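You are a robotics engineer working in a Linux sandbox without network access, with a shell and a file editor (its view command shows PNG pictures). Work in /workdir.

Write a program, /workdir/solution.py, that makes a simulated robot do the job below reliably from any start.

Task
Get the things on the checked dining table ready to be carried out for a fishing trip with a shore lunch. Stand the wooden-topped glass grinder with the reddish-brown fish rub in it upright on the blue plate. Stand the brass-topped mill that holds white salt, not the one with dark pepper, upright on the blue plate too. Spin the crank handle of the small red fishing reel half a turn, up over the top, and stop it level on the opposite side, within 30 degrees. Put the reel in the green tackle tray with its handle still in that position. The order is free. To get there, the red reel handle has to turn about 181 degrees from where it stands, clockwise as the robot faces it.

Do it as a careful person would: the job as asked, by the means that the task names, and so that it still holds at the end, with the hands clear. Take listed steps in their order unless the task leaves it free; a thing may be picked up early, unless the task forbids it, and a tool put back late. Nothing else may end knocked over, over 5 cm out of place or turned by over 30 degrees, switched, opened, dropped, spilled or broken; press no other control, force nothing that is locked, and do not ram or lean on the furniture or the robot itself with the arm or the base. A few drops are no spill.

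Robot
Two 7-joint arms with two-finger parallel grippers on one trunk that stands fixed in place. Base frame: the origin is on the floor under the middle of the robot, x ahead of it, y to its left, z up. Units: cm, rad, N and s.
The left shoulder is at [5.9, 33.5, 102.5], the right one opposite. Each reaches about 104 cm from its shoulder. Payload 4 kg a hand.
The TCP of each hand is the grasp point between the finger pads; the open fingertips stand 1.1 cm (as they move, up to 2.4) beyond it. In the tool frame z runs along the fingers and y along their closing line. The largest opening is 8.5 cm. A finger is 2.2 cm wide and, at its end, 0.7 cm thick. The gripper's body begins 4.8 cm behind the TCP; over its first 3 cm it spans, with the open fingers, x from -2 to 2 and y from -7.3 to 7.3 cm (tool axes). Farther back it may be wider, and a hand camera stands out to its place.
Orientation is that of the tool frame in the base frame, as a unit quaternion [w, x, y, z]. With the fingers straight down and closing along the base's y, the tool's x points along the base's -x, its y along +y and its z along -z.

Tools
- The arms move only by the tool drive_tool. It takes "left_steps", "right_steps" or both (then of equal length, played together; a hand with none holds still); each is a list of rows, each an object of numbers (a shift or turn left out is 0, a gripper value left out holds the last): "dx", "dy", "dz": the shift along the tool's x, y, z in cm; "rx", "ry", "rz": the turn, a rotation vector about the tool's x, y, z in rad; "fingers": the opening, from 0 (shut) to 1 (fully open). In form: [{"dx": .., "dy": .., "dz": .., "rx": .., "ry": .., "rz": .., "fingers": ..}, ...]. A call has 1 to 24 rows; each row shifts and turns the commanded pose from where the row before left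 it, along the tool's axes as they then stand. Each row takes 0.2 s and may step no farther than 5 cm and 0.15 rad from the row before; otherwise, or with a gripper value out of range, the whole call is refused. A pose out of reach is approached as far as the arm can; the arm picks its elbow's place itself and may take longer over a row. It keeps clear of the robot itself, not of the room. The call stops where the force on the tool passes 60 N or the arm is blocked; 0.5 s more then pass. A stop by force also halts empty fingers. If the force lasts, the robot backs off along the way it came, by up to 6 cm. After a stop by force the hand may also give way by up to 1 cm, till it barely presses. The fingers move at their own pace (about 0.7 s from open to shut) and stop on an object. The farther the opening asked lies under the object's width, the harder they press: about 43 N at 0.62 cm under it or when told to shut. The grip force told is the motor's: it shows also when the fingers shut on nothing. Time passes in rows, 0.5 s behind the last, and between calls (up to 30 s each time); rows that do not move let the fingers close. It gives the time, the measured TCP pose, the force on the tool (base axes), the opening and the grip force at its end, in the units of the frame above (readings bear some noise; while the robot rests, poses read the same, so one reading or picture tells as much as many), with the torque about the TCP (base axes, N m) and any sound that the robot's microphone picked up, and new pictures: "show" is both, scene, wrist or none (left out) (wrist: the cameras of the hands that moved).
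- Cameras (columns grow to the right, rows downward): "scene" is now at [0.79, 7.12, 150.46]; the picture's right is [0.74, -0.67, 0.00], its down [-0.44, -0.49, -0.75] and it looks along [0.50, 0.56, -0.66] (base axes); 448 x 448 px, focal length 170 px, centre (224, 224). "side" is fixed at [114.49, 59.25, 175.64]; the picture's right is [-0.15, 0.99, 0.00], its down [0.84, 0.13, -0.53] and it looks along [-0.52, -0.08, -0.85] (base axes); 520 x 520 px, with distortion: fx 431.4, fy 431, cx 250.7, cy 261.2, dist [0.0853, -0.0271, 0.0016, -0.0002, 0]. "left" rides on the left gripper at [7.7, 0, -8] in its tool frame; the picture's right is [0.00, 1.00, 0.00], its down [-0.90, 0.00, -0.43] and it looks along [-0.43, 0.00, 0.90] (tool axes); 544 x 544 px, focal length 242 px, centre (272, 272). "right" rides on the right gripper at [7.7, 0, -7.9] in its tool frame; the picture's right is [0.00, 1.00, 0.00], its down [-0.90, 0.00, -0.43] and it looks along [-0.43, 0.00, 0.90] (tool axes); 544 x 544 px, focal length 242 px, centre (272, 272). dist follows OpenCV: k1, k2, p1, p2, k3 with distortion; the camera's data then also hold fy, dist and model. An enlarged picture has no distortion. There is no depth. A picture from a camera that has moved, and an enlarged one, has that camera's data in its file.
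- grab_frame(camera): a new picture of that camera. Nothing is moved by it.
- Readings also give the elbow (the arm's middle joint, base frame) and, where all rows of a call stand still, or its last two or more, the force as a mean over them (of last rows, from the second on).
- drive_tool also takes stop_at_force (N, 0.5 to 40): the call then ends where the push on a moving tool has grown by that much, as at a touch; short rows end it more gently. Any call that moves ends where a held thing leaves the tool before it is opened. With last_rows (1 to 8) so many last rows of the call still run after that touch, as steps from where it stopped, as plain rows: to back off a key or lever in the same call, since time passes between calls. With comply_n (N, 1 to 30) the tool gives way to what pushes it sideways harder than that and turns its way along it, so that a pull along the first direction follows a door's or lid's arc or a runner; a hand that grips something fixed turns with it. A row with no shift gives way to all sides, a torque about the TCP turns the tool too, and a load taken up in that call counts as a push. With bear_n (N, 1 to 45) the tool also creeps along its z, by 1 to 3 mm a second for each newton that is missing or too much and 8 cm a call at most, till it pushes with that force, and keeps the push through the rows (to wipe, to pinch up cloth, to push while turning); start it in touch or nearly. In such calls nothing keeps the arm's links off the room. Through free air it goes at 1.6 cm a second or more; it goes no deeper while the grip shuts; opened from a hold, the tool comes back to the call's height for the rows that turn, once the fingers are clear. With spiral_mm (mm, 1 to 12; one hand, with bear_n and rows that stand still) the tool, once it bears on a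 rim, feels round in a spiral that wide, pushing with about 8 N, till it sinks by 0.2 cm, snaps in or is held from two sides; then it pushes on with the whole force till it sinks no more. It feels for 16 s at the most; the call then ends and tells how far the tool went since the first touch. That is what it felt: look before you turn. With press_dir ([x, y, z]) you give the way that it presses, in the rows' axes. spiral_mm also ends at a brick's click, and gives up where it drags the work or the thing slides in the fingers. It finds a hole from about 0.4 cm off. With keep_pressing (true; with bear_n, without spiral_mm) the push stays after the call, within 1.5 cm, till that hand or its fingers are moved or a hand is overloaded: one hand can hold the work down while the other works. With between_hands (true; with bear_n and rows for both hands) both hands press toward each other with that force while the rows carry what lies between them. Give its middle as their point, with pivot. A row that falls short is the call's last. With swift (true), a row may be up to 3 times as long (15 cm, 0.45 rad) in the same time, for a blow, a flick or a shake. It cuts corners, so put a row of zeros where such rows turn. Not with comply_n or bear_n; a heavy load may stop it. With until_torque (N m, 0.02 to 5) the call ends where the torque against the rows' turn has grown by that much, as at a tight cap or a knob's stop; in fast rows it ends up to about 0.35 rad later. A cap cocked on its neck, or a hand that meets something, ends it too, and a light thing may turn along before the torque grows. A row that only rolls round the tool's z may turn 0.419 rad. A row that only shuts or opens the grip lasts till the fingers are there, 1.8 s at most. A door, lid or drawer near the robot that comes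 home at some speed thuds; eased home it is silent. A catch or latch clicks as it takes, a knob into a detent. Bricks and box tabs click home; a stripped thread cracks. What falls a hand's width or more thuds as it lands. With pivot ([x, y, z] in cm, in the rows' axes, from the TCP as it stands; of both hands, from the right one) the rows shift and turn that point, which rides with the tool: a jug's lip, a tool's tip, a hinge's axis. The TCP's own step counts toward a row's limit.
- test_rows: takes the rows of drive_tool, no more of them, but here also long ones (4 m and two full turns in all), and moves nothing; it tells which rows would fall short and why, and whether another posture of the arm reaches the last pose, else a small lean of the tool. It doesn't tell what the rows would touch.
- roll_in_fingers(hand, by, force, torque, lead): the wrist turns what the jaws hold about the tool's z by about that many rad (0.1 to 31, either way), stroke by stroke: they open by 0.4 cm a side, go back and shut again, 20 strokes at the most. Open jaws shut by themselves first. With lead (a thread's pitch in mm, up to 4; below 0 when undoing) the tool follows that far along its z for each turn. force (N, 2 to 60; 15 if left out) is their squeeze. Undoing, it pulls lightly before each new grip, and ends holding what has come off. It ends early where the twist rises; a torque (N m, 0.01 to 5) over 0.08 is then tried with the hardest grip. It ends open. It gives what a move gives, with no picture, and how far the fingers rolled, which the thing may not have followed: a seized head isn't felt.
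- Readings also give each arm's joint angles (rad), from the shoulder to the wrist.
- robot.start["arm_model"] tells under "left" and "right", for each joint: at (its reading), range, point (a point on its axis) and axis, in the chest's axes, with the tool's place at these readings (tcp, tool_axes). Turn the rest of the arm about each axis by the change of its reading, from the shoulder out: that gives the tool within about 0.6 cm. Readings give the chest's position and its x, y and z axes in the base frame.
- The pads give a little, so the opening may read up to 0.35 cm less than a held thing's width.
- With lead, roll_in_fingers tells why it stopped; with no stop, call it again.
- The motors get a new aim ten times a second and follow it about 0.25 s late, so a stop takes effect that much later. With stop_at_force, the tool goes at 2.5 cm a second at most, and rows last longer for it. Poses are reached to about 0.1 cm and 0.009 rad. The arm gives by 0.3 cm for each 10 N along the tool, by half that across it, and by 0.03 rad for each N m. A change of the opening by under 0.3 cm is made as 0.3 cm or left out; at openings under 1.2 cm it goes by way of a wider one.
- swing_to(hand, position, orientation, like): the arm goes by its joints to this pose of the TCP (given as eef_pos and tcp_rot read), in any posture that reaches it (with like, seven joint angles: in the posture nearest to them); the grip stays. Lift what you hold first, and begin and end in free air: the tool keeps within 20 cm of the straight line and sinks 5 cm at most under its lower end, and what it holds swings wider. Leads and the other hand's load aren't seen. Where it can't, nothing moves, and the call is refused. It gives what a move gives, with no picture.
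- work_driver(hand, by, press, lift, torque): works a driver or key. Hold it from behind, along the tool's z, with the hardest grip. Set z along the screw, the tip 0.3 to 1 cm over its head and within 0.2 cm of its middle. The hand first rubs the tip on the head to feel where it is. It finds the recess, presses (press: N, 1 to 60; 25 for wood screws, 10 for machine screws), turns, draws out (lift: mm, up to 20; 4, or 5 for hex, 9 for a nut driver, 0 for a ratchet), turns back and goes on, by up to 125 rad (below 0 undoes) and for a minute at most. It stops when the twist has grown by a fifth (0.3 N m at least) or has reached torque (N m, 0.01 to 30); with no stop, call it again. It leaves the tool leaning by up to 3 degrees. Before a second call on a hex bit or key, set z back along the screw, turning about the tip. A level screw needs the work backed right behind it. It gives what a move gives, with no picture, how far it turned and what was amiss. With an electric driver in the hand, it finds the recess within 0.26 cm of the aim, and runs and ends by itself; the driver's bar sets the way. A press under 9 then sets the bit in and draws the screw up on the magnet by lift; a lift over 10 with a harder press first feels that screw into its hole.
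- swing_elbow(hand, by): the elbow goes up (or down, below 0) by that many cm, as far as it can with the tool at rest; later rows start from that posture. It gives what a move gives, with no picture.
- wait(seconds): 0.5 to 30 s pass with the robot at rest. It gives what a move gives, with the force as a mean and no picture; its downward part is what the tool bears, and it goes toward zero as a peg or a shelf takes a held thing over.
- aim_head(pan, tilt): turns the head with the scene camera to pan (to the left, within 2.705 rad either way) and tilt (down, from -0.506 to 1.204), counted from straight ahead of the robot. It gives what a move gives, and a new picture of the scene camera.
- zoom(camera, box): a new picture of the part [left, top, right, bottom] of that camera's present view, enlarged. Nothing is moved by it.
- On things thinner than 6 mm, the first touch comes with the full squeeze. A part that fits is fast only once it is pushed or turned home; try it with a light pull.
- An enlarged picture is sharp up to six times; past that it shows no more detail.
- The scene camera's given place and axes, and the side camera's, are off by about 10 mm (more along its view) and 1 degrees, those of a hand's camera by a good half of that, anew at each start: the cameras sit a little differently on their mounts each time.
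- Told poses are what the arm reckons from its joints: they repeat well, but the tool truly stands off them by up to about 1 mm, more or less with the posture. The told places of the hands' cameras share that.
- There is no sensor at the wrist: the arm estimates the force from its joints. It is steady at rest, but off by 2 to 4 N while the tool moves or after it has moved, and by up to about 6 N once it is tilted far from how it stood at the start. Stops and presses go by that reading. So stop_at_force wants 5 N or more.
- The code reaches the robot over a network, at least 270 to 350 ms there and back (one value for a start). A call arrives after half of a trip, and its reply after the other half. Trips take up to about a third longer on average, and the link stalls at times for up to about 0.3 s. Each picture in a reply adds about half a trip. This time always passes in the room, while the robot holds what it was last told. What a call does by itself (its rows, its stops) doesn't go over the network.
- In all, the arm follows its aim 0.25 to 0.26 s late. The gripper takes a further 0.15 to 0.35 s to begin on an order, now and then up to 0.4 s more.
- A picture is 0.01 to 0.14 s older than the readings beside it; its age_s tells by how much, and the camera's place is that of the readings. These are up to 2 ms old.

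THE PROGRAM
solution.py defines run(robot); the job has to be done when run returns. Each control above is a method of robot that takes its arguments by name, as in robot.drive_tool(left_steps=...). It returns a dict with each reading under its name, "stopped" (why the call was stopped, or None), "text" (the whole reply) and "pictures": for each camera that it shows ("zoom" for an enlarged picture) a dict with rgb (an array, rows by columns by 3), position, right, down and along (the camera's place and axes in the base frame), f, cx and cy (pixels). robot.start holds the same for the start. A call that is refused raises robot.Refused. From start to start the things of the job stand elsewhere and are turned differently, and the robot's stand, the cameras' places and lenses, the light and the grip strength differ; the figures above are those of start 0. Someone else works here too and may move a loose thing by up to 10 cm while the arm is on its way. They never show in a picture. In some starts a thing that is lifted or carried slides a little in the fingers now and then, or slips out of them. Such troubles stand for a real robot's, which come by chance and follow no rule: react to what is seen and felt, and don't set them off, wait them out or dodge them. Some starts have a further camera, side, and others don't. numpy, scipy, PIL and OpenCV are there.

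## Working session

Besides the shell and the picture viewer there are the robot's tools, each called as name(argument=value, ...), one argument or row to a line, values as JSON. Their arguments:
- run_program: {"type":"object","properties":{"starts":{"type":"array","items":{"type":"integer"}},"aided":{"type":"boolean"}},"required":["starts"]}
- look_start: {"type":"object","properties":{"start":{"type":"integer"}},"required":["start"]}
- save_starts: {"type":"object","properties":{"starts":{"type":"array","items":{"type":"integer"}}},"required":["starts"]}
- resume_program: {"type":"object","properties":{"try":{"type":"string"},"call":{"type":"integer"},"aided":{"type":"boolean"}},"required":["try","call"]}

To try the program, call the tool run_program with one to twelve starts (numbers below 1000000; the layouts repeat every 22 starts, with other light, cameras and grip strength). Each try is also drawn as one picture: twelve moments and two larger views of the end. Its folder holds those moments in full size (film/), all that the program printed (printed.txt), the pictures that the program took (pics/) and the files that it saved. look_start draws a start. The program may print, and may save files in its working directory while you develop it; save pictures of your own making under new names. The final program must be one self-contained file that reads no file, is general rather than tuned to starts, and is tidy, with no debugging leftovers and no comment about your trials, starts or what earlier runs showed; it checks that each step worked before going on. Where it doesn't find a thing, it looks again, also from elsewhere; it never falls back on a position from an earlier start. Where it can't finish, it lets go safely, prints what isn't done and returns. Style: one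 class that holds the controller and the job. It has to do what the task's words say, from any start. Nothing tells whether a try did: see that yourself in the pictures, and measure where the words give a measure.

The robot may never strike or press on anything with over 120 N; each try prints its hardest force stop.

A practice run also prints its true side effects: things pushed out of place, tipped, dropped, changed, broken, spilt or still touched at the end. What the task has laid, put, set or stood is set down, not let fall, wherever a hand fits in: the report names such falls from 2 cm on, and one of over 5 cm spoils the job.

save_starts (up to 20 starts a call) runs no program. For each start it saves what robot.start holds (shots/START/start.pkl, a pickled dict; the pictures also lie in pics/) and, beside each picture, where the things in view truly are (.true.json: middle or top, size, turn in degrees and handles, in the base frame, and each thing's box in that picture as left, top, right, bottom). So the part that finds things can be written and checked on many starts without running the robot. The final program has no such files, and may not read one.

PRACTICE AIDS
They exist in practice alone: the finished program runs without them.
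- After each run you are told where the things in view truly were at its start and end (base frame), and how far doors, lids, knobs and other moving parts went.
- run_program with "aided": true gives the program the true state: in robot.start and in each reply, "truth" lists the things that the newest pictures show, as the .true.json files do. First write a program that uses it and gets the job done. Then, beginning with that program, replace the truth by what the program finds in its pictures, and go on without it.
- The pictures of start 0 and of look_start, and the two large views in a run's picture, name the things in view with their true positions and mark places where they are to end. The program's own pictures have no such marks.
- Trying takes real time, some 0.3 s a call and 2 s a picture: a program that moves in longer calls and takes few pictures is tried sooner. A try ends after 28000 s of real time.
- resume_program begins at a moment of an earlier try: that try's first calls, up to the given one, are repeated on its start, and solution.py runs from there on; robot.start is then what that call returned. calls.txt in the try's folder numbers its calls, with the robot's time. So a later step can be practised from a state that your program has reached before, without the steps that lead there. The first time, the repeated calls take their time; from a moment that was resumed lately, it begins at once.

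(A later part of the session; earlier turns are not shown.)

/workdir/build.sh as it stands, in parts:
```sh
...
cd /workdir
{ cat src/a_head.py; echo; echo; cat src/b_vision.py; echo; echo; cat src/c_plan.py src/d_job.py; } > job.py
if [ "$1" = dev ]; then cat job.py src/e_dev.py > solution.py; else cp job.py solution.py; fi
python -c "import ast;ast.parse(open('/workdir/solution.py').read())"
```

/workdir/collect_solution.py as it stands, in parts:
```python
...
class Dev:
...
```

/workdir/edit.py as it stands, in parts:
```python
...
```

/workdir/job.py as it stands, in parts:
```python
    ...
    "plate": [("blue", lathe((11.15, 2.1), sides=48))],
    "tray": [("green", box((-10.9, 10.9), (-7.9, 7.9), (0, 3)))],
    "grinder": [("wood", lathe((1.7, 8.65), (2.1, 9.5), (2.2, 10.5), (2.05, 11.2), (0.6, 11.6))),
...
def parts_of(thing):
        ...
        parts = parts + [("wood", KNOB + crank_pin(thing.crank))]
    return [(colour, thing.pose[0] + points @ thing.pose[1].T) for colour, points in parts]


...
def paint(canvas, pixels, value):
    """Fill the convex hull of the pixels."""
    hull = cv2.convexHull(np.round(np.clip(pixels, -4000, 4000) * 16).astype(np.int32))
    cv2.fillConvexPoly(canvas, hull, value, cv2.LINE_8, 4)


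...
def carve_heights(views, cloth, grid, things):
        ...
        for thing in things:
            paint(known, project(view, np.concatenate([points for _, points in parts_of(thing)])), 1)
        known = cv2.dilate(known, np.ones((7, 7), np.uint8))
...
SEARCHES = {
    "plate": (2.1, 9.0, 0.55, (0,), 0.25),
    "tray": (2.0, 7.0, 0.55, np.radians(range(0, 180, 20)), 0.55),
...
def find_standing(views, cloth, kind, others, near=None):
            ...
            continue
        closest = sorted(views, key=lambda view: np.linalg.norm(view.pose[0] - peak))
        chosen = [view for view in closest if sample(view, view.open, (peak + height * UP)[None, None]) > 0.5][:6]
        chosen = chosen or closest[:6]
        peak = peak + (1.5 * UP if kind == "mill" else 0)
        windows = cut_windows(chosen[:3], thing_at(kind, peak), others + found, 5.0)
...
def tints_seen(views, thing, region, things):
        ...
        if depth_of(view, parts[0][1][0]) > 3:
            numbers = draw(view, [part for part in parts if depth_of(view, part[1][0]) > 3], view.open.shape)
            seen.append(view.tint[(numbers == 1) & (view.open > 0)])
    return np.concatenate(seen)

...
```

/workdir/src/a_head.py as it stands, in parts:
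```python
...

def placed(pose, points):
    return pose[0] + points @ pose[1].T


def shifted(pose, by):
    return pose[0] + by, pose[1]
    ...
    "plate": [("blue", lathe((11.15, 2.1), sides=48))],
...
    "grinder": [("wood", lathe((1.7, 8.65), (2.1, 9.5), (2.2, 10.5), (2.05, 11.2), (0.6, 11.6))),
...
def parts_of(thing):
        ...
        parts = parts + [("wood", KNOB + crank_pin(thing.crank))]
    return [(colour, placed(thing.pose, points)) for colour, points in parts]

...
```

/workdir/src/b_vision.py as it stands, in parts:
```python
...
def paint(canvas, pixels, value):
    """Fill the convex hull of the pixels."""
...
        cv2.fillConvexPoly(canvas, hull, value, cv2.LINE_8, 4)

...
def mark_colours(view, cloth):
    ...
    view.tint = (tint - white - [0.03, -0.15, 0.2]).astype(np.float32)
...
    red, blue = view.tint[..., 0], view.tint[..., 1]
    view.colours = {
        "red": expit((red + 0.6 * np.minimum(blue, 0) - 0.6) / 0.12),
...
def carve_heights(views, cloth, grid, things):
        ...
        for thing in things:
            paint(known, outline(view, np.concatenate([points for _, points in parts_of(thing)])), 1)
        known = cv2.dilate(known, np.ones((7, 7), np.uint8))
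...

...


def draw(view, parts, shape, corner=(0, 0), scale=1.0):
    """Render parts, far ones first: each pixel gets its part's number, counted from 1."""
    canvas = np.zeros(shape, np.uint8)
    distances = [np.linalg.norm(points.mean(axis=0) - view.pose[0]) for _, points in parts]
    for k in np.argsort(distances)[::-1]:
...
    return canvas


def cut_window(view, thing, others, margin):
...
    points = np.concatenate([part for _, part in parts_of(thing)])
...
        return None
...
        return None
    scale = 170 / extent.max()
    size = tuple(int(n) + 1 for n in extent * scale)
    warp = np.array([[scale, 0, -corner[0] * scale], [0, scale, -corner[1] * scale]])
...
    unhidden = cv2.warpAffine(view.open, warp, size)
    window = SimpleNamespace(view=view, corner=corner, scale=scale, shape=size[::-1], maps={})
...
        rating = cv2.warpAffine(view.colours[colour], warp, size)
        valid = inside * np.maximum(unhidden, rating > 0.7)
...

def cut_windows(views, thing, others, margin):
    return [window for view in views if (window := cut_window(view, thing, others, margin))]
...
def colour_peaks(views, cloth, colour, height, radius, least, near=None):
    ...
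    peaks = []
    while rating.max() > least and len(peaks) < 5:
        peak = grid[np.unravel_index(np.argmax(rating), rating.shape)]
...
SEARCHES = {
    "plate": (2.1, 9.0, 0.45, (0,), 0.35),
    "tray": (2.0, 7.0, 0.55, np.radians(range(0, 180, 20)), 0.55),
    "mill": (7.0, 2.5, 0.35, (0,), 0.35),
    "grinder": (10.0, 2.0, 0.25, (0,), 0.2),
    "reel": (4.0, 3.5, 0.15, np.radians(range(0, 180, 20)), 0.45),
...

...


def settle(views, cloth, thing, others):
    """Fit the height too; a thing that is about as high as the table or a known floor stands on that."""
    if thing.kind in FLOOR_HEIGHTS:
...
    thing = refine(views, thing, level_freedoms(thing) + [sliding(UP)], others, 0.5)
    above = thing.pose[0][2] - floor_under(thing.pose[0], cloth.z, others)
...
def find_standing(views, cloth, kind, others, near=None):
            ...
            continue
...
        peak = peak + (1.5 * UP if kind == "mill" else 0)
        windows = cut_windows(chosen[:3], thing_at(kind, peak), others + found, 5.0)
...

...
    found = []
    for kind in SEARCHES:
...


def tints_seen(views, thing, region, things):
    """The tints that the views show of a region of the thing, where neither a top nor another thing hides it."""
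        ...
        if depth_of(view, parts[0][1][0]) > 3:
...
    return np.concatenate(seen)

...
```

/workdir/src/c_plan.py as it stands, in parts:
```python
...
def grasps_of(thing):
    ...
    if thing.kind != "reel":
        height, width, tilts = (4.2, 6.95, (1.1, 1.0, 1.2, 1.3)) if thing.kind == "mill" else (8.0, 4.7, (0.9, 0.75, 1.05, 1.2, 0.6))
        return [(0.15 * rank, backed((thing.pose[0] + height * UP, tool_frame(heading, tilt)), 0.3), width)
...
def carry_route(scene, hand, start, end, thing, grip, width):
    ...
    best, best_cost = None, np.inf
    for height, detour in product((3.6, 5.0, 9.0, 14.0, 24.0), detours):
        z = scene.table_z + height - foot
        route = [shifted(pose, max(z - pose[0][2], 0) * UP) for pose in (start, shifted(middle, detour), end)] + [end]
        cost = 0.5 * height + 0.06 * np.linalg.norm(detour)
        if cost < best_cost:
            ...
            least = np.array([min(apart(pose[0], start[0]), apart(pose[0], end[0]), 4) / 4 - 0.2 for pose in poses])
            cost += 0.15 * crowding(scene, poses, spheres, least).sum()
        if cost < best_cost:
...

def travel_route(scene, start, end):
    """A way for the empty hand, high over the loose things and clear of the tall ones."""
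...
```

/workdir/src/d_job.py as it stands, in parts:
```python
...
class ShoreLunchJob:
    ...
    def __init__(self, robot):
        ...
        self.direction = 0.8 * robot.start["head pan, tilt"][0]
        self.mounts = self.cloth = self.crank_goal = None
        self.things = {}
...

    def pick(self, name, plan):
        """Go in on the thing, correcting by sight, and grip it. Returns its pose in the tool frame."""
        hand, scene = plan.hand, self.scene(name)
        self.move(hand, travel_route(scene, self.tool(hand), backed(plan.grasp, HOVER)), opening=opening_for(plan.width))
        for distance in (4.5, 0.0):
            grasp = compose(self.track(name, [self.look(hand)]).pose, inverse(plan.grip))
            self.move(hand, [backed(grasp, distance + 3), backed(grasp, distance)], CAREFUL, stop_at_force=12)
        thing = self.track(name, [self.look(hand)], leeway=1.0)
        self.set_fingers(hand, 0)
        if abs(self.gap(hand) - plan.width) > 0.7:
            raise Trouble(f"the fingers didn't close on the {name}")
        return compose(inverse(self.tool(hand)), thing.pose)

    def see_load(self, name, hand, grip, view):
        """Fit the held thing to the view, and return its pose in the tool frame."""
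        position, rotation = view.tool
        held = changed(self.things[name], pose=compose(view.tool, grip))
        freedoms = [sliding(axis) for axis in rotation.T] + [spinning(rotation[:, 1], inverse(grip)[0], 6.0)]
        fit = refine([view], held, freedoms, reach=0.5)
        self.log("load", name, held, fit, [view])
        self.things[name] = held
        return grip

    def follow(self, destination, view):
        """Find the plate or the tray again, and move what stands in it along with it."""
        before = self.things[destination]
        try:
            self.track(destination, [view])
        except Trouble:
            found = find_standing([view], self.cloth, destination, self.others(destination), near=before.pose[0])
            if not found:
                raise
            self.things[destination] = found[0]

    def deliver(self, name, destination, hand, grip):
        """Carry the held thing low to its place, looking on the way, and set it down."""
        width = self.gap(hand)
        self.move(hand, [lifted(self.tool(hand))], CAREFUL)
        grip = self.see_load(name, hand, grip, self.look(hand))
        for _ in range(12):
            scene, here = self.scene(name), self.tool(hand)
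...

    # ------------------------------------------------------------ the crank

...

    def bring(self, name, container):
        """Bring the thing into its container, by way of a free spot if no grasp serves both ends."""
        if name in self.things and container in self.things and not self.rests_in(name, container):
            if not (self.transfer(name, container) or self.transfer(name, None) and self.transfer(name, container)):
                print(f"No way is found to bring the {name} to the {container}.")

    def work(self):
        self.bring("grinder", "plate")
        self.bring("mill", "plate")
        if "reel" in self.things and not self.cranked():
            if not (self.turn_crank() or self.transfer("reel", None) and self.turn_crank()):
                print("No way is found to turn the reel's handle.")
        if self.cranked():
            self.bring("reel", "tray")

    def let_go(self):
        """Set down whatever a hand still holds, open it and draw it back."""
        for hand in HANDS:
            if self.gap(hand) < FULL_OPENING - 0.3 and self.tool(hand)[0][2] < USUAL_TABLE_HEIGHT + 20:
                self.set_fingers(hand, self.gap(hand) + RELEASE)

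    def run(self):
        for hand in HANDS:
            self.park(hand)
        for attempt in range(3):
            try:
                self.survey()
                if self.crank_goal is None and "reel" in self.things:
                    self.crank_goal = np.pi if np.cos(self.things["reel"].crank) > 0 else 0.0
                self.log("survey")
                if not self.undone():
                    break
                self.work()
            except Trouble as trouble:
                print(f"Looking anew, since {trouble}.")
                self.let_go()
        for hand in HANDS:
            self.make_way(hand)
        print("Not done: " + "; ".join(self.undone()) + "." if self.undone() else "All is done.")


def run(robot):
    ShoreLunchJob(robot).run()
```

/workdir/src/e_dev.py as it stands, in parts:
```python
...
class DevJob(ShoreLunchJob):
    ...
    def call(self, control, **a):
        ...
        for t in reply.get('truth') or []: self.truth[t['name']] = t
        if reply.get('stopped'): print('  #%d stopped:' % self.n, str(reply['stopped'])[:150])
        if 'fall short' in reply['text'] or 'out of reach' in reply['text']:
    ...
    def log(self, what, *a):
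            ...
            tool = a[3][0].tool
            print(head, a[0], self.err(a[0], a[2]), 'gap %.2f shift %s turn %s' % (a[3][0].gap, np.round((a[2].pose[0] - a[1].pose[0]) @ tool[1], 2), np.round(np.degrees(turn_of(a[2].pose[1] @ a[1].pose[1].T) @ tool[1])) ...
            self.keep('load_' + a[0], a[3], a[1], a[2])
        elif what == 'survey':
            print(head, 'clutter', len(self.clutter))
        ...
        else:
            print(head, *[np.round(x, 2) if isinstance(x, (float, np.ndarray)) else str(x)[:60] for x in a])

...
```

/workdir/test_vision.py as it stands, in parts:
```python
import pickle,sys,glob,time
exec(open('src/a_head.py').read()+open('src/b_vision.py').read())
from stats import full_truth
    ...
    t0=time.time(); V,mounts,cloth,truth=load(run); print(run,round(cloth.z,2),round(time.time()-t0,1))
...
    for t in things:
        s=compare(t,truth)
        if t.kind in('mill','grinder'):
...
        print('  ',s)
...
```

resume_program(
  try="runs/010_start3",
  call=70,
  aided=true,
)

```text
start 3: the program ran to its end; ended at 211 s after 57 calls; force stops 0; side effects: spice grinder is still touched; picture: runs/013_start3/film.png
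truly, at the start (base frame, cm): spice grinder middle [100.4, 24.3, 81.8], turned 98.0 degrees; enamel plate middle [66.0, 12.4, 77.1], turned -77.0 degrees; brass salt mill middle [98.8, 13.5, 82.7], turned -8.0 degrees; red reel handle middle [64.4, -20.6, 80.0], turned to 88.9 degrees (shut 0.0, open 360.0); casting reel middle [66.8, -16.8, 79.3], turned -21.0 degrees; sorting tray middle [96.1, -42.2, 77.5], turned 121.0 degrees
truly, at the end (base frame, cm): spice grinder middle [81.3, 21.4, 84.8], turned 90.0 degrees; enamel plate middle [66.0, 12.4, 77.1], turned -77.0 degrees; brass salt mill middle [98.8, 13.5, 82.7], turned -8.0 degrees; red reel handle middle [64.4, -20.6, 80.0], turned to 88.9 degrees (shut 0.0, open 360.0); casting reel middle [66.8, -16.8, 79.3], turned -21.0 degrees; sorting tray middle [96.1, -42.2, 77.5], turned 121.0 degrees; mill stand middle [102.4, 13.0, 77.0], turned -8.0 degrees; brass pepper mill middle [106.0, 12.5, 82.7], turned -8.0 degrees; salt grinder middle [101.2, 2.8, 81.8], turned 20.0 degrees; pack of napkins middle [100.3, -5.3, 87.4], turned -3.0 degrees; pepper grinder middle [106.9, 3.2, 81.8], turned 20.0 degrees; pack of napkins middle [100.3, -7.2, 87.4], turned -3.0 degrees; napkin holder middle [99.3, -5.4, 84.5], turned -3.0 degrees; crankbait lure middle [88.0, -61.0, 77.1], turned -18.0 degrees; crankbait lure middle [87.9, -67.8, 77.1], turned -22.0 degrees; candle glass middle [95.0, -18.3, 79.6], turned 0.0 degrees
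truly, parts that move: red reel handle turns from 0 (shut) to 360 (open) degrees: 88.9 at the start, 88.9 to 88.9 on the way, 88.9 at the end
  85.2] 4.72 29.8 -1.7 [81.3, 24.0, 84.7] 0 78.9 
step 163.1 [80.9 26.4 85.2] 4.72 30.2 -1.5 [81.2, 26.4, 84.8] 0 78.9 
step 164.3 [81.  28.8 85.2] 4.72 29.7 -2.2 [81.3, 28.8, 84.8] 1 78.9 
step 165.6 [81.  31.5 85.2] 4.72 29.8 -1.5 [81.2, 31.5, 84.7] 0 78.9 
step 166.8 [81.  29.  85.3] 4.72 29.3 -2.0 [81.3, 28.9, 84.8] 0 79.0 
step 167.9 [81.  26.4 85.2] 4.72 29.5 -1.4 [81.3, 26.3, 84.8] 0 78.9 
step 169.1 [81.  24.  85.2] 4.72 29.8 -1.1 [81.2, 24.0, 84.8] 0 79.0 
step 170.3 [81.  21.2 85.1] 4.72 29.6 -1.7 [81.3, 21.2, 84.7] 0 78.8 
step 171.5 [81.  19.  85.2] 4.72 29.6 -0.8 [81.2, 19.0, 84.8] 0 79.0 
step 173.4 [81.  16.4 85.2] 4.72 29.8 -2.1 [81.3, 16.4, 84.8] 0 78.9 
step 174.6 [81.  18.9 85.2] 4.72 29.5 -2.3 [81.3, 18.9, 84.8] 0 78.9 
step 175.8 [81.1 21.5 85.2] 4.72 29.5 -2.2 [81.3, 21.5, 84.8] 0 78.9 
step 177.0 [81.  24.  85.2] 4.72 30.4 -2.2 [81.2, 23.9, 84.8] 0 78.9 
step 179.0 [81.  26.3 85.1] 4.72 29.6 -2.5 [81.2, 26.3, 84.6] 0 78.8 
step 180.9 [81.  29.  85.3] 4.72 29.7 -1.7 [81.3, 28.9, 84.9] 0 79.0 
step 182.2 [81.  31.4 85.2] 4.68 28.3 -2.0 [81.2, 31.4, 84.8] 1 78.9 
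step 184.2 [81.  29.  85.2] 4.68 27.9 -1.4 [81.2, 29.0, 84.7] 0 78.8 
step 185.5 [81.  26.4 85.1] 4.68 28.6 -1.7 [81.2, 26.4, 84.7] 0 78.8 
step 186.9 [81.  23.9 85.3] 4.68 28.7 -1.7 [81.2, 23.9, 84.8] 0 79.0 
step 188.8 [80.9 21.5 85.2] 4.68 28.6 -1.0 [81.1, 21.5, 84.8] 0 78.9 
step 190.1 [81.1 18.9 85.3] 4.68 28.5 -2.1 [81.3, 18.9, 84.8] 0 78.9 
step 191.5 [81.  16.4 85.2] 4.68 28.1 -2.1 [81.2, 16.4, 84.7] 0 78.9 
step 192.7 [81.  18.9 85.2] 4.68 28.4 -1.1 [81.2, 18.9, 84.8] 1 78.9 
step 193.9 [81.1 21.4 85.2] 4.68 28.6 -1.2 [81.3, 21.4, 84.8] 0 78.9 
step 195.8 [81.  23.9 85.1] 4.68 28.0 -2.5 [81.2, 23.9, 84.6] 1 78.8 
step 197.1 [81.  26.5 85.2] 4.68 29.0 -2.1 [81.2, 26.4, 84.8] 0 78.9 
step 198.3 [80.9 28.9 85.2] 4.68 28.1 -1.1 [81.2, 28.9, 84.7] 0 78.9 
step 199.5 [81.  31.4 85.2] 4.68 28.4 -2.7 [81.2, 31.4, 84.7] 0 78.9 
step 200.7 [81.  28.9 85.2] 4.68 28.8 -1.8 [81.2, 28.9, 84.8] 0 78.9 
step 202.8 [81.  26.5 85.2] 4.68 28.8 -2.3 [81.2, 26.5, 84.8] 1 78.9 
step 204.0 [81.1 23.9 85.2] 4.68 28.3 -2.5 [81.3, 23.9, 84.7] 1 78.8 
step 205.2 [80.9 21.4 85.2] 4.68 28.1 -0.7 [81.2, 21.4, 84.8] 0 78.9 
step 206.5 [81.1 18.9 85.2] 4.68 28.3 -1.4 [81.3, 18.9, 84.8] 0 78.9 
step 207.9 [81.  16.4 85.1] 4.68 28.8 -2.4 [81.2, 16.4, 84.7] 1 78.8 
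step 209.8 [81.  18.9 85.3] 4.68 28.4 -1.5 [81.2, 18.9, 84.8] 0 79.0 
step 211.2 [81.1 21.4 85.3] 4.68 28.2 -1.1 [81.3, 21.4, 84.8] 0 79.0
```

```bash
cd /workdir && cat runs/013_start3/printed.txt | awk '{print}' | cut -c1-110 | head -70
```

```text
regrip 142.3 [80.7 16.6 82.2] 4.76 30.8 -0.2 [81.1, 16.5, 81.9] 0 76.0 
lift 143.5 [80.7 16.6 85.4] 4.76 30.5 -1.3 [81.1, 16.5, 85.0] 0 79.1 
step 144.7 [81.  18.9 85.3] 4.76 30.7 -1.7 [81.3, 18.9, 84.9] 0 79.0 
step 145.9 [81.  21.3 85.2] 4.76 30.6 -1.9 [81.4, 21.3, 84.8] 0 78.9 
step 147.2 [81.  24.  85.2] 4.76 30.3 -0.9 [81.4, 24.0, 84.8] 0 78.9 
step 148.4 [81.  26.4 85.2] 4.76 31.0 -1.5 [81.4, 26.4, 84.9] 1 79.0 
step 149.7 [81.  28.9 85.2] 4.72 29.5 -1.2 [81.2, 28.9, 84.7] 0 78.9 
step 150.9 [81.  31.3 85.2] 4.72 29.8 -1.2 [81.3, 31.3, 84.8] 0 78.9 
step 152.1 [81.  29.  85.2] 4.72 29.9 -2.1 [81.2, 29.0, 84.8] 0 78.9 
step 153.4 [81.  26.4 85.2] 4.72 29.8 0.1 [81.2, 26.4, 84.7] 0 78.9 
step 154.6 [81.  23.9 85.2] 4.72 29.8 -1.7 [81.2, 23.9, 84.8] 0 78.9 
step 155.8 [81.  21.4 85.2] 4.72 29.4 -1.8 [81.3, 21.4, 84.8] 0 78.9 
step 157.0 [81.  18.9 85.2] 4.72 30.5 -1.8 [81.2, 18.9, 84.8] 0 79.0 
step 158.2 [81.  16.4 85.2] 4.72 29.4 -1.2 [81.2, 16.4, 84.8] 1 78.9 
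step 159.5 [81.  19.  85.1] 4.72 29.6 -2.7 [81.3, 19.0, 84.7] 0 78.8 
step 160.7 [81.1 21.4 85.3] 4.72 29.5 -2.0 [81.3, 21.4, 84.9] 0 79.0 
step 161.9 [81.  24.  85.2] 4.72 29.8 -1.7 [81.3, 24.0, 84.7] 0 78.9 
step 163.1 [80.9 26.4 85.2] 4.72 30.2 -1.5 [81.2, 26.4, 84.8] 0 78.9 
step 164.3 [81.  28.8 85.2] 4.72 29.7 -2.2 [81.3, 28.8, 84.8] 1 78.9 
step 165.6 [81.  31.5 85.2] 4.72 29.8 -1.5 [81.2, 31.5, 84.7] 0 78.9 
step 166.8 [81.  29.  85.3] 4.72 29.3 -2.0 [81.3, 28.9, 84.8] 0 79.0 
step 167.9 [81.  26.4 85.2] 4.72 29.5 -1.4 [81.3, 26.3, 84.8] 0 78.9 
step 169.1 [81.  24.  85.2] 4.72 29.8 -1.1 [81.2, 24.0, 84.8] 0 79.0 
step 170.3 [81.  21.2 85.1] 4.72 29.6 -1.7 [81.3, 21.2, 84.7] 0 78.8 
step 171.5 [81.  19.  85.2] 4.72 29.6 -0.8 [81.2, 19.0, 84.8] 0 79.0 
step 173.4 [81.  16.4 85.2] 4.72 29.8 -2.1 [81.3, 16.4, 84.8] 0 78.9 
step 174.6 [81.  18.9 85.2] 4.72 29.5 -2.3 [81.3, 18.9, 84.8] 0 78.9 
step 175.8 [81.1 21.5 85.2] 4.72 29.5 -2.2 [81.3, 21.5, 84.8] 0 78.9 
step 177.0 [81.  24.  85.2] 4.72 30.4 -2.2 [81.2, 23.9, 84.8] 0 78.9 
step 179.0 [81.  26.3 85.1] 4.72 29.6 -2.5 [81.2, 26.3, 84.6] 0 78.8 
step 180.9 [81.  29.  85.3] 4.72 29.7 -1.7 [81.3, 28.9, 84.9] 0 79.0 
step 182.2 [81.  31.4 85.2] 4.68 28.3 -2.0 [81.2, 31.4, 84.8] 1 78.9 
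step 184.2 [81.  29.  85.2] 4.68 27.9 -1.4 [81.2, 29.0, 84.7] 0 78.8 
step 185.5 [81.  26.4 85.1] 4.68 28.6 -1.7 [81.2, 26.4, 84.7] 0 78.8 
step 186.9 [81.  23.9 85.3] 4.68 28.7 -1.7 [81.2, 23.9, 84.8] 0 79.0 
step 188.8 [80.9 21.5 85.2] 4.68 28.6 -1.0 [81.1, 21.5, 84.8] 0 78.9 
step 190.1 [81.1 18.9 85.3] 4.68 28.5 -2.1 [81.3, 18.9, 84.8] 0 78.9 
step 191.5 [81.  16.4 85.2] 4.68 28.1 -2.1 [81.2, 16.4, 84.7] 0 78.9 
step 192.7 [81.  18.9 85.2] 4.68 28.4 -1.1 [81.2, 18.9, 84.8] 1 78.9 
step 193.9 [81.1 21.4 85.2] 4.68 28.6 -1.2 [81.3, 21.4, 84.8] 0 78.9 
step 195.8 [81.  23.9 85.1] 4.68 28.0 -2.5 [81.2, 23.9, 84.6] 1 78.8 
step 197.1 [81.  26.5 85.2] 4.68 29.0 -2.1 [81.2, 26.4, 84.8] 0 78.9 
step 198.3 [80.9 28.9 85.2] 4.68 28.1 -1.1 [81.2, 28.9, 84.7] 0 78.9 
step 199.5 [81.  31.4 85.2] 4.68 28.4 -2.7 [81.2, 31.4, 84.7] 0 78.9 
step 200.7 [81.  28.9 85.2] 4.68 28.8 -1.8 [81.2, 28.9, 84.8] 0 78.9 
step 202.8 [81.  26.5 85.2] 4.68 28.8 -2.3 [81.2, 26.5, 84.8] 1 78.9 
step 204.0 [81.1 23.9 85.2] 4.68 28.3 -2.5 [81.3, 23.9, 84.7] 1 78.8 
step 205.2 [80.9 21.4 85.2] 4.68 28.1 -0.7 [81.2, 21.4, 84.8] 0 78.9 
step 206.5 [81.1 18.9 85.2] 4.68 28.3 -1.4 [81.3, 18.9, 84.8] 0 78.9 
step 207.9 [81.  16.4 85.1] 4.68 28.8 -2.4 [81.2, 16.4, 84.7] 1 78.8 
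step 209.8 [81.  18.9 85.3] 4.68 28.4 -1.5 [81.2, 18.9, 84.8] 0 79.0 
step 211.2 [81.1 21.4 85.3] 4.68 28.2 -1.1 [81.3, 21.4, 84.8] 0 79.0 
```

```bash
cd /workdir && python - <<'E'
from edit import sub
sub('src/a_head.py',
('''    "tray": [("green", box((-10.9, 10.9), (-7.9, 7.9), (0, 3)))],''','''    "tray": [("green", np.r_[box(np.linspace(-10.9, 10.9, 12), (-7.9, 7.9), (0, 3)),
                             box((-10.9, 10.9), np.linspace(-7.9, 7.9, 9), (0, 3))])],'''),
("thing.pose[0] + points @ thing.pose[1].T) for colour","placed(thing.pose, points)) for colour"),
('''def placed(pose, points):
    return pose[0] + points @ pose[1].T


''',''),
('''def shifted(pose, by):''','''def placed(pose, points):
    return pose[0] + points @ pose[1].T


def shifted(pose, by):'''))
b=open('src/b_vision.py').read()
i=b.index('def draw('); j=b.index('def cut_windows')
b=b[:i]+'''def outline(view, points):
    """The pixels of those of the points that lie before the camera."""
    return project(view, points[depth_of(view, points) > 1])


def draw(view, parts, shape, corner=(0, 0), scale=1.0):
    """Render parts, far ones first: each pixel gets its part's number, counted from 1."""
    canvas = np.zeros(shape, np.uint8)
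    distances = [np.linalg.norm(points.mean(axis=0) - view.pose[0]) for _, points in parts]
    for k in np.argsort(distances)[::-1]:
        paint(canvas, (outline(view, parts[k][1]) - corner) * scale, int(k) + 1)
    return canvas


def cut_window(view, thing, others, margin):
    """The view's colour evidence round the thing, less what the hand, nearer things or look-alikes cover."""
    points = np.concatenate([part for _, part in parts_of(thing)])
    pixels, limit = outline(view, points), view.open.shape[::-1]
    if len(pixels) < 3:
        return None
    distance = np.linalg.norm(points.mean(axis=0) - view.pose[0])
    per_cm = view.focal / max(depth_of(view, points.mean(axis=0)), 0.7 * distance)
    corner = np.maximum(pixels.min(axis=0) - margin * per_cm, 0)
    extent = np.minimum(pixels.max(axis=0) + margin * per_cm, limit) - corner
    if extent.min() < 8:
        return None
    scale = 170 / extent.max()
    size = tuple(int(n) + 1 for n in extent * scale)
    warp = np.array([[scale, 0, -corner[0] * scale], [0, scale, -corner[1] * scale]])
    colours = {colour for colour, _ in parts_of(thing)} - {None}
    covering = [(colour, part) for other in others if other.kind not in FLOOR_HEIGHTS for colour, part in parts_of(other)
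                if thing.kind in FLOOR_HEIGHTS or colour in colours
                or np.linalg.norm(part.mean(axis=0) - view.pose[0]) < distance - 1.5]
    inside = cv2.warpAffine(np.ones_like(view.open), warp, size) * (draw(view, covering, size[::-1], corner, scale) == 0)
    unhidden = cv2.warpAffine(view.open, warp, size)
    window = SimpleNamespace(view=view, corner=corner, scale=scale, shape=size[::-1], maps={})
    for colour in colours:
        rating = cv2.warpAffine(view.colours[colour], warp, size)
        valid = inside * np.maximum(unhidden, rating > 0.7)
        if colour == "blue":
            valid *= 1 - cv2.warpAffine(view.blue_checks, warp, size)
        sigma = max(0.5 * per_cm * scale, 3.0)
        surround = blur(rating * valid, sigma) / (blur(valid, sigma) + 1e-3)
        evidence = valid * (rating - surround + 0.3 * (rating - 0.5))
        window.maps[colour] = SimpleNamespace(rating=rating, valid=valid, evidence=evidence.ravel(), sigma=sigma)
    return window


'''+b[j:]
open('src/b_vision.py','w').write(b)
sub('src/b_vision.py',
('''    hull = cv2.convexHull(np.round(np.clip(pixels, -4000, 4000) * 16).astype(np.int32))
    cv2.fillConvexPoly(canvas, hull, value, cv2.LINE_8, 4)''','''    if len(pixels):
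        hull = cv2.convexHull(np.round(np.clip(pixels, -20000, 20000) * 16).astype(np.int32))
        cv2.fillConvexPoly(canvas, hull, value, cv2.LINE_8, 4)'''),
("paint(known, project(view, np.concatenate","paint(known, outline(view, np.concatenate"),
('''    red, blue = view.tint[..., 0], view.tint[..., 1]
''','''    pixels = np.stack(np.meshgrid(*map(np.arange, view.open.shape[::-1])), -1) + 1e-3
    in_check = cloth_shades(cloth, on_plane(view, pixels, cloth.z))[0] == 2
    view.blue_checks = cv2.dilate(in_check.astype(np.float32), np.ones((3, 3), np.uint8))
    red, blue = view.tint[..., 0], view.tint[..., 1]
'''),
('''            numbers = draw(view, [part for part in parts if depth_of(view, part[1][0]) > 3], view.open.shape)
            seen.append(view.tint[(numbers == 1) & (view.open > 0)])
''','''            seen.append(view.tint[(draw(view, parts, view.open.shape) == 1) & (view.open > 0)])
'''),
('"plate": (2.1, 9.0, 0.55, (0,), 0.25)','"plate": (2.1, 9.0, 0.45, (0,), 0.35)'),
('''def tints_seen(''','''def find_all(views, cloth):
    """All standing things in the views, each fitted once more with the others known."""
    found = []
    for kind in SEARCHES:
        found += find_standing(views, cloth, kind, found)
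    for k, thing in enumerate(found):
        others, chosen = found[:k] + found[k + 1:], views_of(views, thing.pose[0] + 4 * UP)
        found[k] = settle(chosen, cloth, thing, others)
    return found


def tints_seen('''),
('''        closest = sorted(views, key=lambda view: np.linalg.norm(view.pose[0] - peak))
        chosen = [view for view in closest if sample(view, view.open, (peak + height * UP)[None, None]) > 0.5][:6]
        chosen = chosen or closest[:6]
''','''        chosen = views_of(views, peak + height * UP)
'''),
('''def settle(views, cloth, thing, others):''','''def views_of(views, point):
    """The closest views that show the point."""
    closest = sorted(views, key=lambda view: np.linalg.norm(view.pose[0] - point))
    return ([view for view in closest if sample(view, view.open, point[None, None]) > 0.5] or closest)[:6]


def settle(views, cloth, thing, others):'''),
('''    if thing.kind in FLOOR_HEIGHTS:
        return thing
''','''    if thing.kind in FLOOR_HEIGHTS:
        return refine(views, thing, level_freedoms(thing), others, 0.3)
'''))
sub('test_vision.py',('''    things=[]
    for kind in SEARCHES:
        F=find_standing(V,cloth,kind,things); things+=F
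''','''    things=find_all(V,cloth)
'''),("f=filling(V,t,[o for o in things if o is not t]); s+=' n %d r %s l %s'%(len(f),np.round(np.percentile(f[:,0],[25,50,75,90]),2),np.round(np.percentile(f[:,2],[25,50,75]),2))","s+=' rating %.2f'%filling_rating(V,t,things)"))
E
(python test_vision.py runs/009_start{22,27,29,32,33,36,38} > v/a.txt & python test_vision.py runs/009_start41 runs/006_start* runs/007_start8 > v/b.txt; wait); cat v/a.txt v/b.txt | grep err | sort -s -k1,3 | cut -c4-90 | awk '{k=$1$2; if($1=="brass")k=k $3; c[k]++; print}' | grep -v -E "tray|reel" | pr -2 -t -w 150
```

```text
brass pepper mill  err [-0.02 -0.1  -0.11] q 0.66 rating -0.31		   pepper grinder     err [-0.2	  0.02 -0.06] q 0.55 rating -0.08
brass pepper mill  err [ 0.06  0.01 -0.25] q 0.71 rating -0.27		   pepper grinder     err [-0.29 -0.06	0.01] q 0.70 rating -0.08
brass pepper mill  err [ 0.14 -0.03 -0.43] q 0.73 rating -0.21		   pepper grinder     err [-0.24 -0.03 -0.06] q 0.67 rating -0.18
brass pepper mill  err [-0.03  0.02 -0.24] q 0.72 rating -0.28		   pepper grinder     err [-0.11 -0.13	0.01] q 0.74 rating -0.09
brass pepper mill  err [-0.06  0.04 -0.18] q 0.69 rating -0.26		   pepper grinder     err [-0.3	 -0.12 -0.02] q 0.73 rating -0.11
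brass pepper mill  err [-0.07  0.03 -0.15] q 0.72 rating -0.30		   pepper grinder     err [-0.25 -0.31 -0.01] q 0.73 rating -0.11
brass pepper mill  err [-0.2  -0.02 -0.17] q 0.73 rating -0.34		   pepper grinder     err [ 0.01 -0.07	0.01] q 0.71 rating -0.18
brass pepper mill  err [ 0.03 -0.12 -0.32] q 0.72 rating -0.23		   pepper grinder     err [-0.09 -0.09 -0.05] q 0.73 rating -0.12
brass pepper mill  err [ 0.08 -0.07 -0.11] q 0.68 rating -0.37		   pepper grinder     err [-0.17 -0.28	0.04] q 0.71 rating -0.06
brass pepper mill  err [ 0.08 -0.08 -0.21] q 0.69 rating -0.36		   pepper grinder     err [-0.08 -0.14 -0.02] q 0.72 rating -0.11
brass pepper mill  err [-0.04 -0.07 -0.21] q 0.73 rating -0.31		   pepper grinder     err [-0.18 -0.13	0.  ] q 0.75 rating -0.07
brass pepper mill  err [ 0.07  0.06 -0.21] q 0.68 rating -0.26		   salt grinder	      err [ 0.17 -0.25 -0.01] q 0.42 rating -0.19
brass pepper mill  err [-0.03 -0.12 -0.28] q 0.73 rating -0.29		   salt grinder	      err [-0.04 -0.15 -0.03] q 0.52 rating -0.16
brass salt mill	   err [ 0.16  0.08 -0.14] q 0.60 rating 0.32		   salt grinder	      err [-0.14 -0.05	0.01] q 0.52 rating -0.15
brass salt mill	   err [ 0.17 -0.12 -0.19] q 0.64 rating 0.34		   salt grinder	      err [-0.06 -0.11 -0.06] q 0.41 rating -0.24
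brass salt mill	   err [ 0.23 -0.08 -0.18] q 0.68 rating 0.25		   salt grinder	      err [-0.04 -0.05	0.01] q 0.49 rating -0.15
brass salt mill	   err [ 0.14 -0.11 -0.18] q 0.64 rating 0.31		   salt grinder	      err [-0.18 -0.04 -0.02] q 0.49 rating -0.17
brass salt mill	   err [ 0.11 -0.05 -0.15] q 0.68 rating 0.30		   salt grinder	      err [ 0.01 -0.11 -0.01] q 0.45 rating -0.16
brass salt mill	   err [ 0.23 -0.08 -0.18] q 0.68 rating 0.36		   salt grinder	      err [-0.03 -0.06	0.01] q 0.42 rating -0.25
brass salt mill	   err [ 0.04 -0.14 -0.17] q 0.69 rating 0.29		   salt grinder	      err [ 0.11 -0.14 -0.05] q 0.51 rating -0.23
brass salt mill	   err [ 0.17 -0.12 -0.2 ] q 0.67 rating 0.33		   salt grinder	      err [ 0.02 -0.11	0.04] q 0.53 rating -0.17
brass salt mill	   err [ 0.22  0.05 -0.11] q 0.59 rating 0.28		   salt grinder	      err [ -3.95 -82.8	   1.57] q 0.26 rating -0.49
brass salt mill	   err [ 0.31 -0.18 -0.27] q 0.64 rating 0.36		   salt grinder	      err [ 0.11 -0.02 -0.02] q 0.44 rating -0.18
brass salt mill	   err [ 0.26 -0.09 -0.08] q 0.65 rating 0.35		   salt grinder	      err [-0.2	 -0.06	0.  ] q 0.50 rating -0.16
brass salt mill	   err [ 0.21  0.08 -0.21] q 0.61 rating 0.35		   spice grinder      err [ 0.21 -0.1  -0.01] q 0.70 rating 0.29
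brass salt mill	   err [ 0.19 -0.12 -0.31] q 0.66 rating 0.36		   spice grinder      err [ 0.16 -0.07 -0.03] q 0.71 rating 0.18
enamel plate	   err [-0.06 -0.16 -0.01] q 0.60			   spice grinder      err [ 1.650e+01 -8.488e+01 -3.000e-02] q 0.24 rating -0
enamel plate	   err [-0.15 -0.05 -0.03] q 0.63			   spice grinder      err [ 0.14 -0.01 -0.06] q 0.79 rating 0.20
enamel plate	   err [-0.03  0.26 -0.06] q 0.64			   spice grinder      err [-24.06 -33.79  -0.06] q 0.20 rating -0.20
enamel plate	   err [-0.05  0.04  0.01] q 0.67			   spice grinder      err [ 0.14 -0.05	0.01] q 0.78 rating 0.23
enamel plate	   err [-0.17  0.02 -0.06] q 0.63			   spice grinder      err [ 0.08 -0.11 -0.06] q 0.70 rating 0.24
enamel plate	   err [ 0.02 -0.03  0.01] q 0.62			   spice grinder      err [ 0.13 -0.15	0.01] q 0.76 rating 0.16
enamel plate	   err [ 0.    0.18 -0.02] q 0.67			   spice grinder      err [-0.06 -0.24 -0.02] q 0.78 rating 0.23
enamel plate	   err [-0.1  -0.05 -0.01] q 0.63			   spice grinder      err [ 0.01 -0.08 -0.01] q 0.78 rating 0.21
enamel plate	   err [ 0.1  -0.15  0.01] q 0.56			   spice grinder      err [ 0.19 -0.01	0.01] q 0.70 rating 0.24
enamel plate	   err [-0.08 -0.1  -0.05] q 0.67			   spice grinder      err [ 0.18 -0.15 -0.05] q 0.71 rating 0.19
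enamel plate	   err [-0.23  0.06  0.04] q 0.65			   spice grinder      err [-0.1	 -0.18	0.04] q 0.75 rating 0.31
enamel plate	   err [-0.17 -0.06 -0.02] q 0.66			   spice grinder      err [ 0.17 -0.05 -0.02] q 0.79 rating 0.18
enamel plate	   err [-0.05 -0.12  0.	 ] q 0.62			   spice grinder      err [ 0.01 -0.15	0.  ] q 0.79 rating 0.14
pepper grinder	   err [-0.06 -0.08 -0.01] q 0.73 rating -0.19		   spice grinder      err [-19.08 -44.31   0.  ] q 0.21 rating -0.18
pepper grinder	   err [-0.13 -0.06 -0.03] q 0.71 rating -0.12
```

```bash
cd /workdir && python - <<'E'
from edit import sub
sub('src/b_vision.py',('"grinder": (10.0, 2.0, 0.25, (0,), 0.2)','"grinder": (10.0, 2.0, 0.2, (0,), 0.28)'),("len(peaks) < 5","len(peaks) < 8"))
sub('src/c_plan.py',
('(4.2, 6.95, (1.1, 1.0, 1.2, 1.3)) if thing.kind == "mill" else (8.0, 4.7, (0.9, 0.75, 1.05, 1.2, 0.6))','(3.9, 6.9, (1.1, 1.0, 1.2, 1.3)) if thing.kind == "mill" else (6.0, 4.75, (1.0, 0.9, 1.1, 1.2))'),
('for height, detour in product((3.6, 5.0, 9.0, 14.0, 24.0), detours):','for height, detour in product((3.3, 4.2, 6.0, 9.0, 14.0, 24.0), detours):'),
('cost = 0.5 * height + 0.06 * np.linalg.norm(detour)','cost = 2.0 * height + 0.15 * np.linalg.norm(detour)'),
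('cost += 0.15 * crowding(scene, poses, spheres, least).sum()','cost += 0.1 * crowding(scene, poses, spheres, least).sum()'),
('''def travel_route(''','''def lowered(scene, tool, grip):
    """The tool pose at which the held thing would stand on the table."""
    return shifted(tool, (scene.table_z - compose(tool, grip)[0][2]) * UP)


def room_below(scene, tool, thing, grip):
    """How far the held thing would stand from anything if it sank to the table."""
    return min(found[0] for found in gaps(scene, [lowered(scene, tool, grip)], load_spheres(thing, grip))[1:])


def travel_route('''))
d=open('src/d_job.py').read()
i=d.index('    def pick(self'); j=d.index('    # ------------------------------------------------------------ the crank')
d=d[:i]+'''    def pick(self, name, plan):
        """Go in on the thing, correcting by sight, and grip it."""
        hand, scene = plan.hand, self.scene(name)
        self.move(hand, travel_route(scene, self.tool(hand), backed(plan.grasp, HOVER)), opening=opening_for(plan.width))
        for distance in (4.5, 0.0):
            thing = self.track(name, [self.look(hand)])
            grasp = compose(thing.pose, inverse(plan.grip))
            self.move(hand, [backed(grasp, distance + 3), backed(grasp, distance)], CAREFUL, stop_at_force=12)
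        self.track(name, [self.look(hand)], leeway=1.0)
        self.set_fingers(hand, 0)
        if abs(self.gap(hand) - plan.width) > 0.7:
            raise Trouble(f"the fingers didn't close on the {name}")
        view = self.look(hand)
        seen = refine([view], thing, [sliding(axis) for axis in np.eye(3)], self.others(name), 0.4)
        grip = compose(inverse(view.tool), thing.pose)
        self.load = SimpleNamespace(name=name, hand=hand, grip=(grip[0] * [1, 0, 1] + plan.grip[0] * [0, 1, 0], grip[1]),
                                    seen=compose(inverse(view.tool), seen.pose), quality=seen.quality, slid=0.0)

    def load_has_slid(self, view):
        """See how the held thing sits in the fingers now, and tell whether that has changed."""
        load, (_, axes) = self.load, view.tool
        before = changed(self.things[load.name], pose=compose(view.tool, load.seen))
        windows = cut_windows([view], before, [], 1.5)
        fit = max((sliding(UP)(before, -drop) for drop in np.arange(0, 6, 0.5)), key=lambda trial: agreement(windows, trial))
        fit = refine([view], fit, [sliding(UP)], reach=0.25)
        if fit.quality < load.quality - 0.2:
            fit = refine([view], fit, [sliding(UP), sliding(np.cross(UP, axes[:, 1])), spinning(axes[:, 1], inverse(load.seen)[0])])
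        self.log("load", load.name, before, fit, [view])
        if self.gap(load.hand) < 2.5 or fit.quality < 0.25:
            raise Trouble(f"the {load.name} has slipped from the fingers")
        seen = compose(inverse(view.tool), fit.pose)
        shift, rotation = compose(inverse(load.seen), seen)
        slid = np.linalg.norm(shift) > 0.6 or np.linalg.norm(turn_of(rotation)) > 0.15
        if slid:
            load.grip, load.seen, load.quality = compose(load.grip, (shift, rotation)), seen, fit.quality
            load.slid += np.linalg.norm(shift)
        self.things[load.name] = changed(before, pose=compose(view.tool, load.grip))
        return slid

    def container_has_moved(self, name, view, insist):
        """Check the plate or the tray, if enough of it is in view, and take what stands in it along."""
        before, others = self.things[name], self.others(name)
        if not insist and sample(view, view.open, parts_of(before)[0][1][None]).mean() < 0.3:
            return False
        unmoved = quality(cut_windows([view], before, others, 2.5), before)
        fit = refine([view], before, level_freedoms(before), others, 0.6)
        self.log("container", name, before, fit, [view], unmoved)
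        if fit.quality < SEARCHES[before.kind][4]:
            found = find_standing([view], self.cloth, before.kind, others, near=before.pose[0])
            if not found and insist:
                raise Trouble(f"the {name} isn't where it was expected")
            fit = found[0] if found else changed(before, quality=unmoved)
        if fit.quality < unmoved + 0.15 or apart(fit.pose[0], before.pose[0]) < 0.8:
            return False
        for key, thing in self.things.items():
            if key == name or holds(before, thing.pose[0]):
                self.things[key] = changed(thing, pose=compose(compose(fit.pose, inverse(before.pose)), thing.pose))
        return True

    def plan_delivery(self, destination):
        """The tool pose for setting the load down, and the small steps that lead to just over it."""
        name, hand, grip = self.load.name, self.load.hand, self.load.grip
        scene, here, width = self.scene(name), self.tool(hand), self.gap(hand)
        options = put_options(scene, hand, grip, width, self.spots(name, destination, hand))
        options.sort(key=lambda option: option[0] + 0.3 * np.linalg.norm(turn_of(option[1][1] @ here[1].T)))
        for _, put in options[:12]:
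            route = carry_route(scene, hand, here, shifted(put, 1.5 * UP), self.things[name], grip, width)
            if route is not None and self.reaches(hand, route + [put, backed(put, HOVER)]):
                return put, trace(here, route[:-1], 1.2, 0.08)
        raise Trouble(f"there is no way to set the {name} down")

    def deliver(self, destination):
        """Carry the load low and in short legs, watching how it sits, and set it down.

        A load that has slid far is set down early, on bare cloth, to be gripped afresh.
        """
        load = self.load
        self.move(load.hand, [lifted(self.tool(load.hand))], CAREFUL)
        put, ahead = None, []
        for _ in range(80):
            view = self.look(load.hand)
            changes = self.load_has_slid(view)
            if destination is not None and put is not None:
                changes |= self.container_has_moved(destination, view, insist=not ahead)
            scene = self.scene(load.name)
            room = room_below(scene, view.tool, self.things[load.name], load.grip)
            over_cloth = floor_under(view.tool[0], 0, self.others(load.name)) == 0 and room > 1.0
            if load.slid > 1.5 and over_cloth:
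                return self.set_down(lowered(scene, view.tool, load.grip))
            if changes or put is None:
                put, ahead = self.plan_delivery(destination)
            elif not ahead:
                return self.set_down(put)
            count = 1 + sum(np.cumsum([apart(a[0], b[0]) for a, b in zip(ahead, ahead[1:])]) < min(room + 1.8, 7))
            self.move(load.hand, ahead[:count], CAREFUL)
            ahead = ahead[count:]
        raise Trouble(f"the {load.name} doesn't get to its place")

    def set_down(self, put):
        """Lower the load until it bears, let go, draw back and see that it stands."""
        name, hand, grip = self.load.name, self.load.hand, self.load.grip
        height = self.tool(hand)[0][2] - put[0][2]
        if height < 1.3 or not self.drive(hand, [shifted(put, height * UP), shifted(put, 1.2 * UP)], (0.5, 0.05), stop_at_force=7):
            stopped = self.drive(hand, [shifted(put, -1.5 * UP)], CREEPING, stop_at_force=6)
            self.log("down", name, stopped, self.tool(hand)[0][2] - put[0][2])
        self.things[name] = changed(self.things[name], pose=compose(put, grip))
        self.set_fingers(hand, self.gap(hand) + RELEASE)
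        self.load = None
        self.move(hand, [backed(self.tool(hand), HOVER)], CAREFUL)
        self.track(name, [self.look(hand)], leeway=2.5)

    def transfer(self, name, destination):
        """Bring the thing towards the plate, the tray or (None) a free spot. Returns False if no way is found."""
        plan = self.plan_transfer(name, destination)
        self.log("plan", name, destination, plan)
        if plan is not None:
            self.pick(name, plan)
            self.deliver(destination)
        return plan is not None

'''+d[j:]
i=d.index('    def bring(self'); j=d.index('def run(robot)')
d=d[:i]+'''    def bring(self, name, container):
        """Bring the thing into its container, by way of a free spot if no grasp serves both ends."""
        for _ in range(5):
            if name not in self.things or container not in self.things or self.rests_in(name, container):
                return
            if not (self.transfer(name, container) or self.transfer(name, None)):
                return

    def work(self):
        self.bring("grinder", "plate")
        self.bring("mill", "plate")
        for _ in range(3):
            if "reel" not in self.things or self.cranked() or not (self.turn_crank() or self.transfer("reel", None)):
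                break
        if self.cranked():
            self.bring("reel", "tray")

    def let_go(self):
        """Set down whatever a hand still holds, and open the fingers."""
        if self.load is not None and self.gap(self.load.hand) > 2.5:
            try:
                self.deliver(None)
            except Trouble as trouble:
                print(f"Setting it down on the spot, since {trouble}.")
        if self.load is not None and self.gap(self.load.hand) > 2.5:
            tool = self.tool(self.load.hand)
            self.drive(self.load.hand, [shifted(tool, (self.cloth.z + 3 - tool[0][2]) * UP)], CREEPING, stop_at_force=6)
        self.load = None
        for hand in HANDS:
            if self.gap(hand) < FULL_OPENING - 0.3:
                self.set_fingers(hand, max(self.gap(hand) + RELEASE, KNOB_OPENING))

    def run(self):
        for hand in HANDS:
            self.park(hand)
        for attempt in range(4):
            try:
                self.survey()
                if self.crank_goal is None and "reel" in self.things:
                    self.crank_goal = np.pi if np.cos(self.things["reel"].crank) > 0 else 0.0
                self.log("survey")
                if not self.undone():
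                    break
                self.work()
            except Trouble as trouble:
                print(f"Looking anew, since {trouble}.")
                self.let_go()
        for hand in HANDS:
            self.make_way(hand)
        print("Not done: " + "; ".join(self.undone()) + "." if self.undone() else "All is done.")


'''+d[j:]
open('src/d_job.py','w').write(d)
sub('src/d_job.py',("self.mounts = self.cloth = self.crank_goal = None","self.mounts = self.cloth = self.crank_goal = self.load = None"),
('''        found = []
        for kind in SEARCHES:
            found += find_standing(views, self.cloth, kind, found)
''','''        found = find_all(views, self.cloth)
'''))
sub('src/e_dev.py',('''            print(head, a[0], self.err(a[0], a[2]), 'gap %.2f shift''','''            if np.linalg.norm(a[2].pose[0] - a[1].pose[0]) > 0.35 or a[2].quality < 0.5: print(head, a[0], self.err(a[0], a[2]), 'gap %.2f shift'''),
("        elif what == 'survey':","""        elif what == 'container':
            if a[2].quality < 0.45 or apart(a[1].pose[0], a[2].pose[0]) > 0.6: print(head, a[0], self.err(a[0], a[2]), 'unmoved %.2f moved %.2f' % (a[4], apart(a[1].pose[0], a[2].pose[0])))
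        elif what == 'survey':"""),
("if reply.get('stopped'): print","if reply.get('stopped') and 'as much as was asked' not in reply['stopped']: print"),
("str(x)[:60]","str(x)[:20]"))
E
./build.sh dev; python test_vision.py runs/009_start29 | cut -c1-90; python test_plan.py runs/009_start33 runs/006_start3
```

```text
runs/009_start29 75.94 2.6
   enamel plate       err [-0.03  0.26 -0.06] q 0.64
   sorting tray       err [-0.05  0.14 -0.06] q 0.90 yaw -0.2
   brass pepper mill  err [ 0.14 -0.03 -0.43] q 0.73 rating -0.33
   brass salt mill    err [ 0.23 -0.08 -0.18] q 0.68 rating 0.25
   spice grinder      err [ 0.14 -0.01 -0.06] q 0.79 rating 0.20
   pepper grinder     err [-0.2  -0.01 -0.06] q 0.64 rating -0.09
   salt grinder       err [ 0.06 -0.11 -0.06] q 0.46 rating -0.17
   casting reel       err [ 0.03  0.14 -0.06] q 0.72 yaw 0.2 crank -3 kq 0.63
   10.8
===== runs/009_start33
survey 10.4 ['other 2', 'other 5', 'other 6', 'plate', 'tray', 'mill', 'grinder', 'reel']
#0 0s plan grinder plate left cost 0.2 w 4.8 [86.5 12.  82.1] tilt 57 head 10 -> [80.8 48.  82.6] tilt 57 head 10
   t 1.1
#0 0s plan mill plate left cost 2.3 w 6.9 [98.6 35.8 81.9] tilt 63 head -10 -> [73.8 46.7 80.5] tilt 63 head -10
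   t 1.0
#0 0s crank plan right cost 0.7 pitch 30 side 1 [-30.  30.]
#0 0s plan reel tray right cost 8.6 w 6.0 [ 83.1 -15.5  80. ] tilt 55 head 23 -> [ 92.4 -44.8  80.7] tilt 55 head 18
   t 0.5
===== runs/006_start3
survey 11.7 ['other 2', 'other 5', 'other 6', 'plate', 'tray', 'mill', 'grinder', 'reel']
#0 0s plan grinder plate left cost 3.3 w 4.8 [100.1  24.2  82.2] tilt 57 head -30 -> [69.5 11.4 82.7] tilt 57 head -42
   t 0.5
#0 0s plan mill plate left cost 4.8 w 6.9 [98.8 13.5 81.9] tilt 63 head -30 -> [63.2 14.5 80.6] tilt 63 head -54
   t 1.2
#0 0s crank plan right cost 0.9 pitch 0 side 1 [-60.   0.]
#0 0s plan reel tray right cost 5.3 w 4.6 [ 66.5 -16.5  80.4] tilt 38 head -51 -> [ 94.8 -36.8  81.1] tilt 38 head -4
   t 0.8
```

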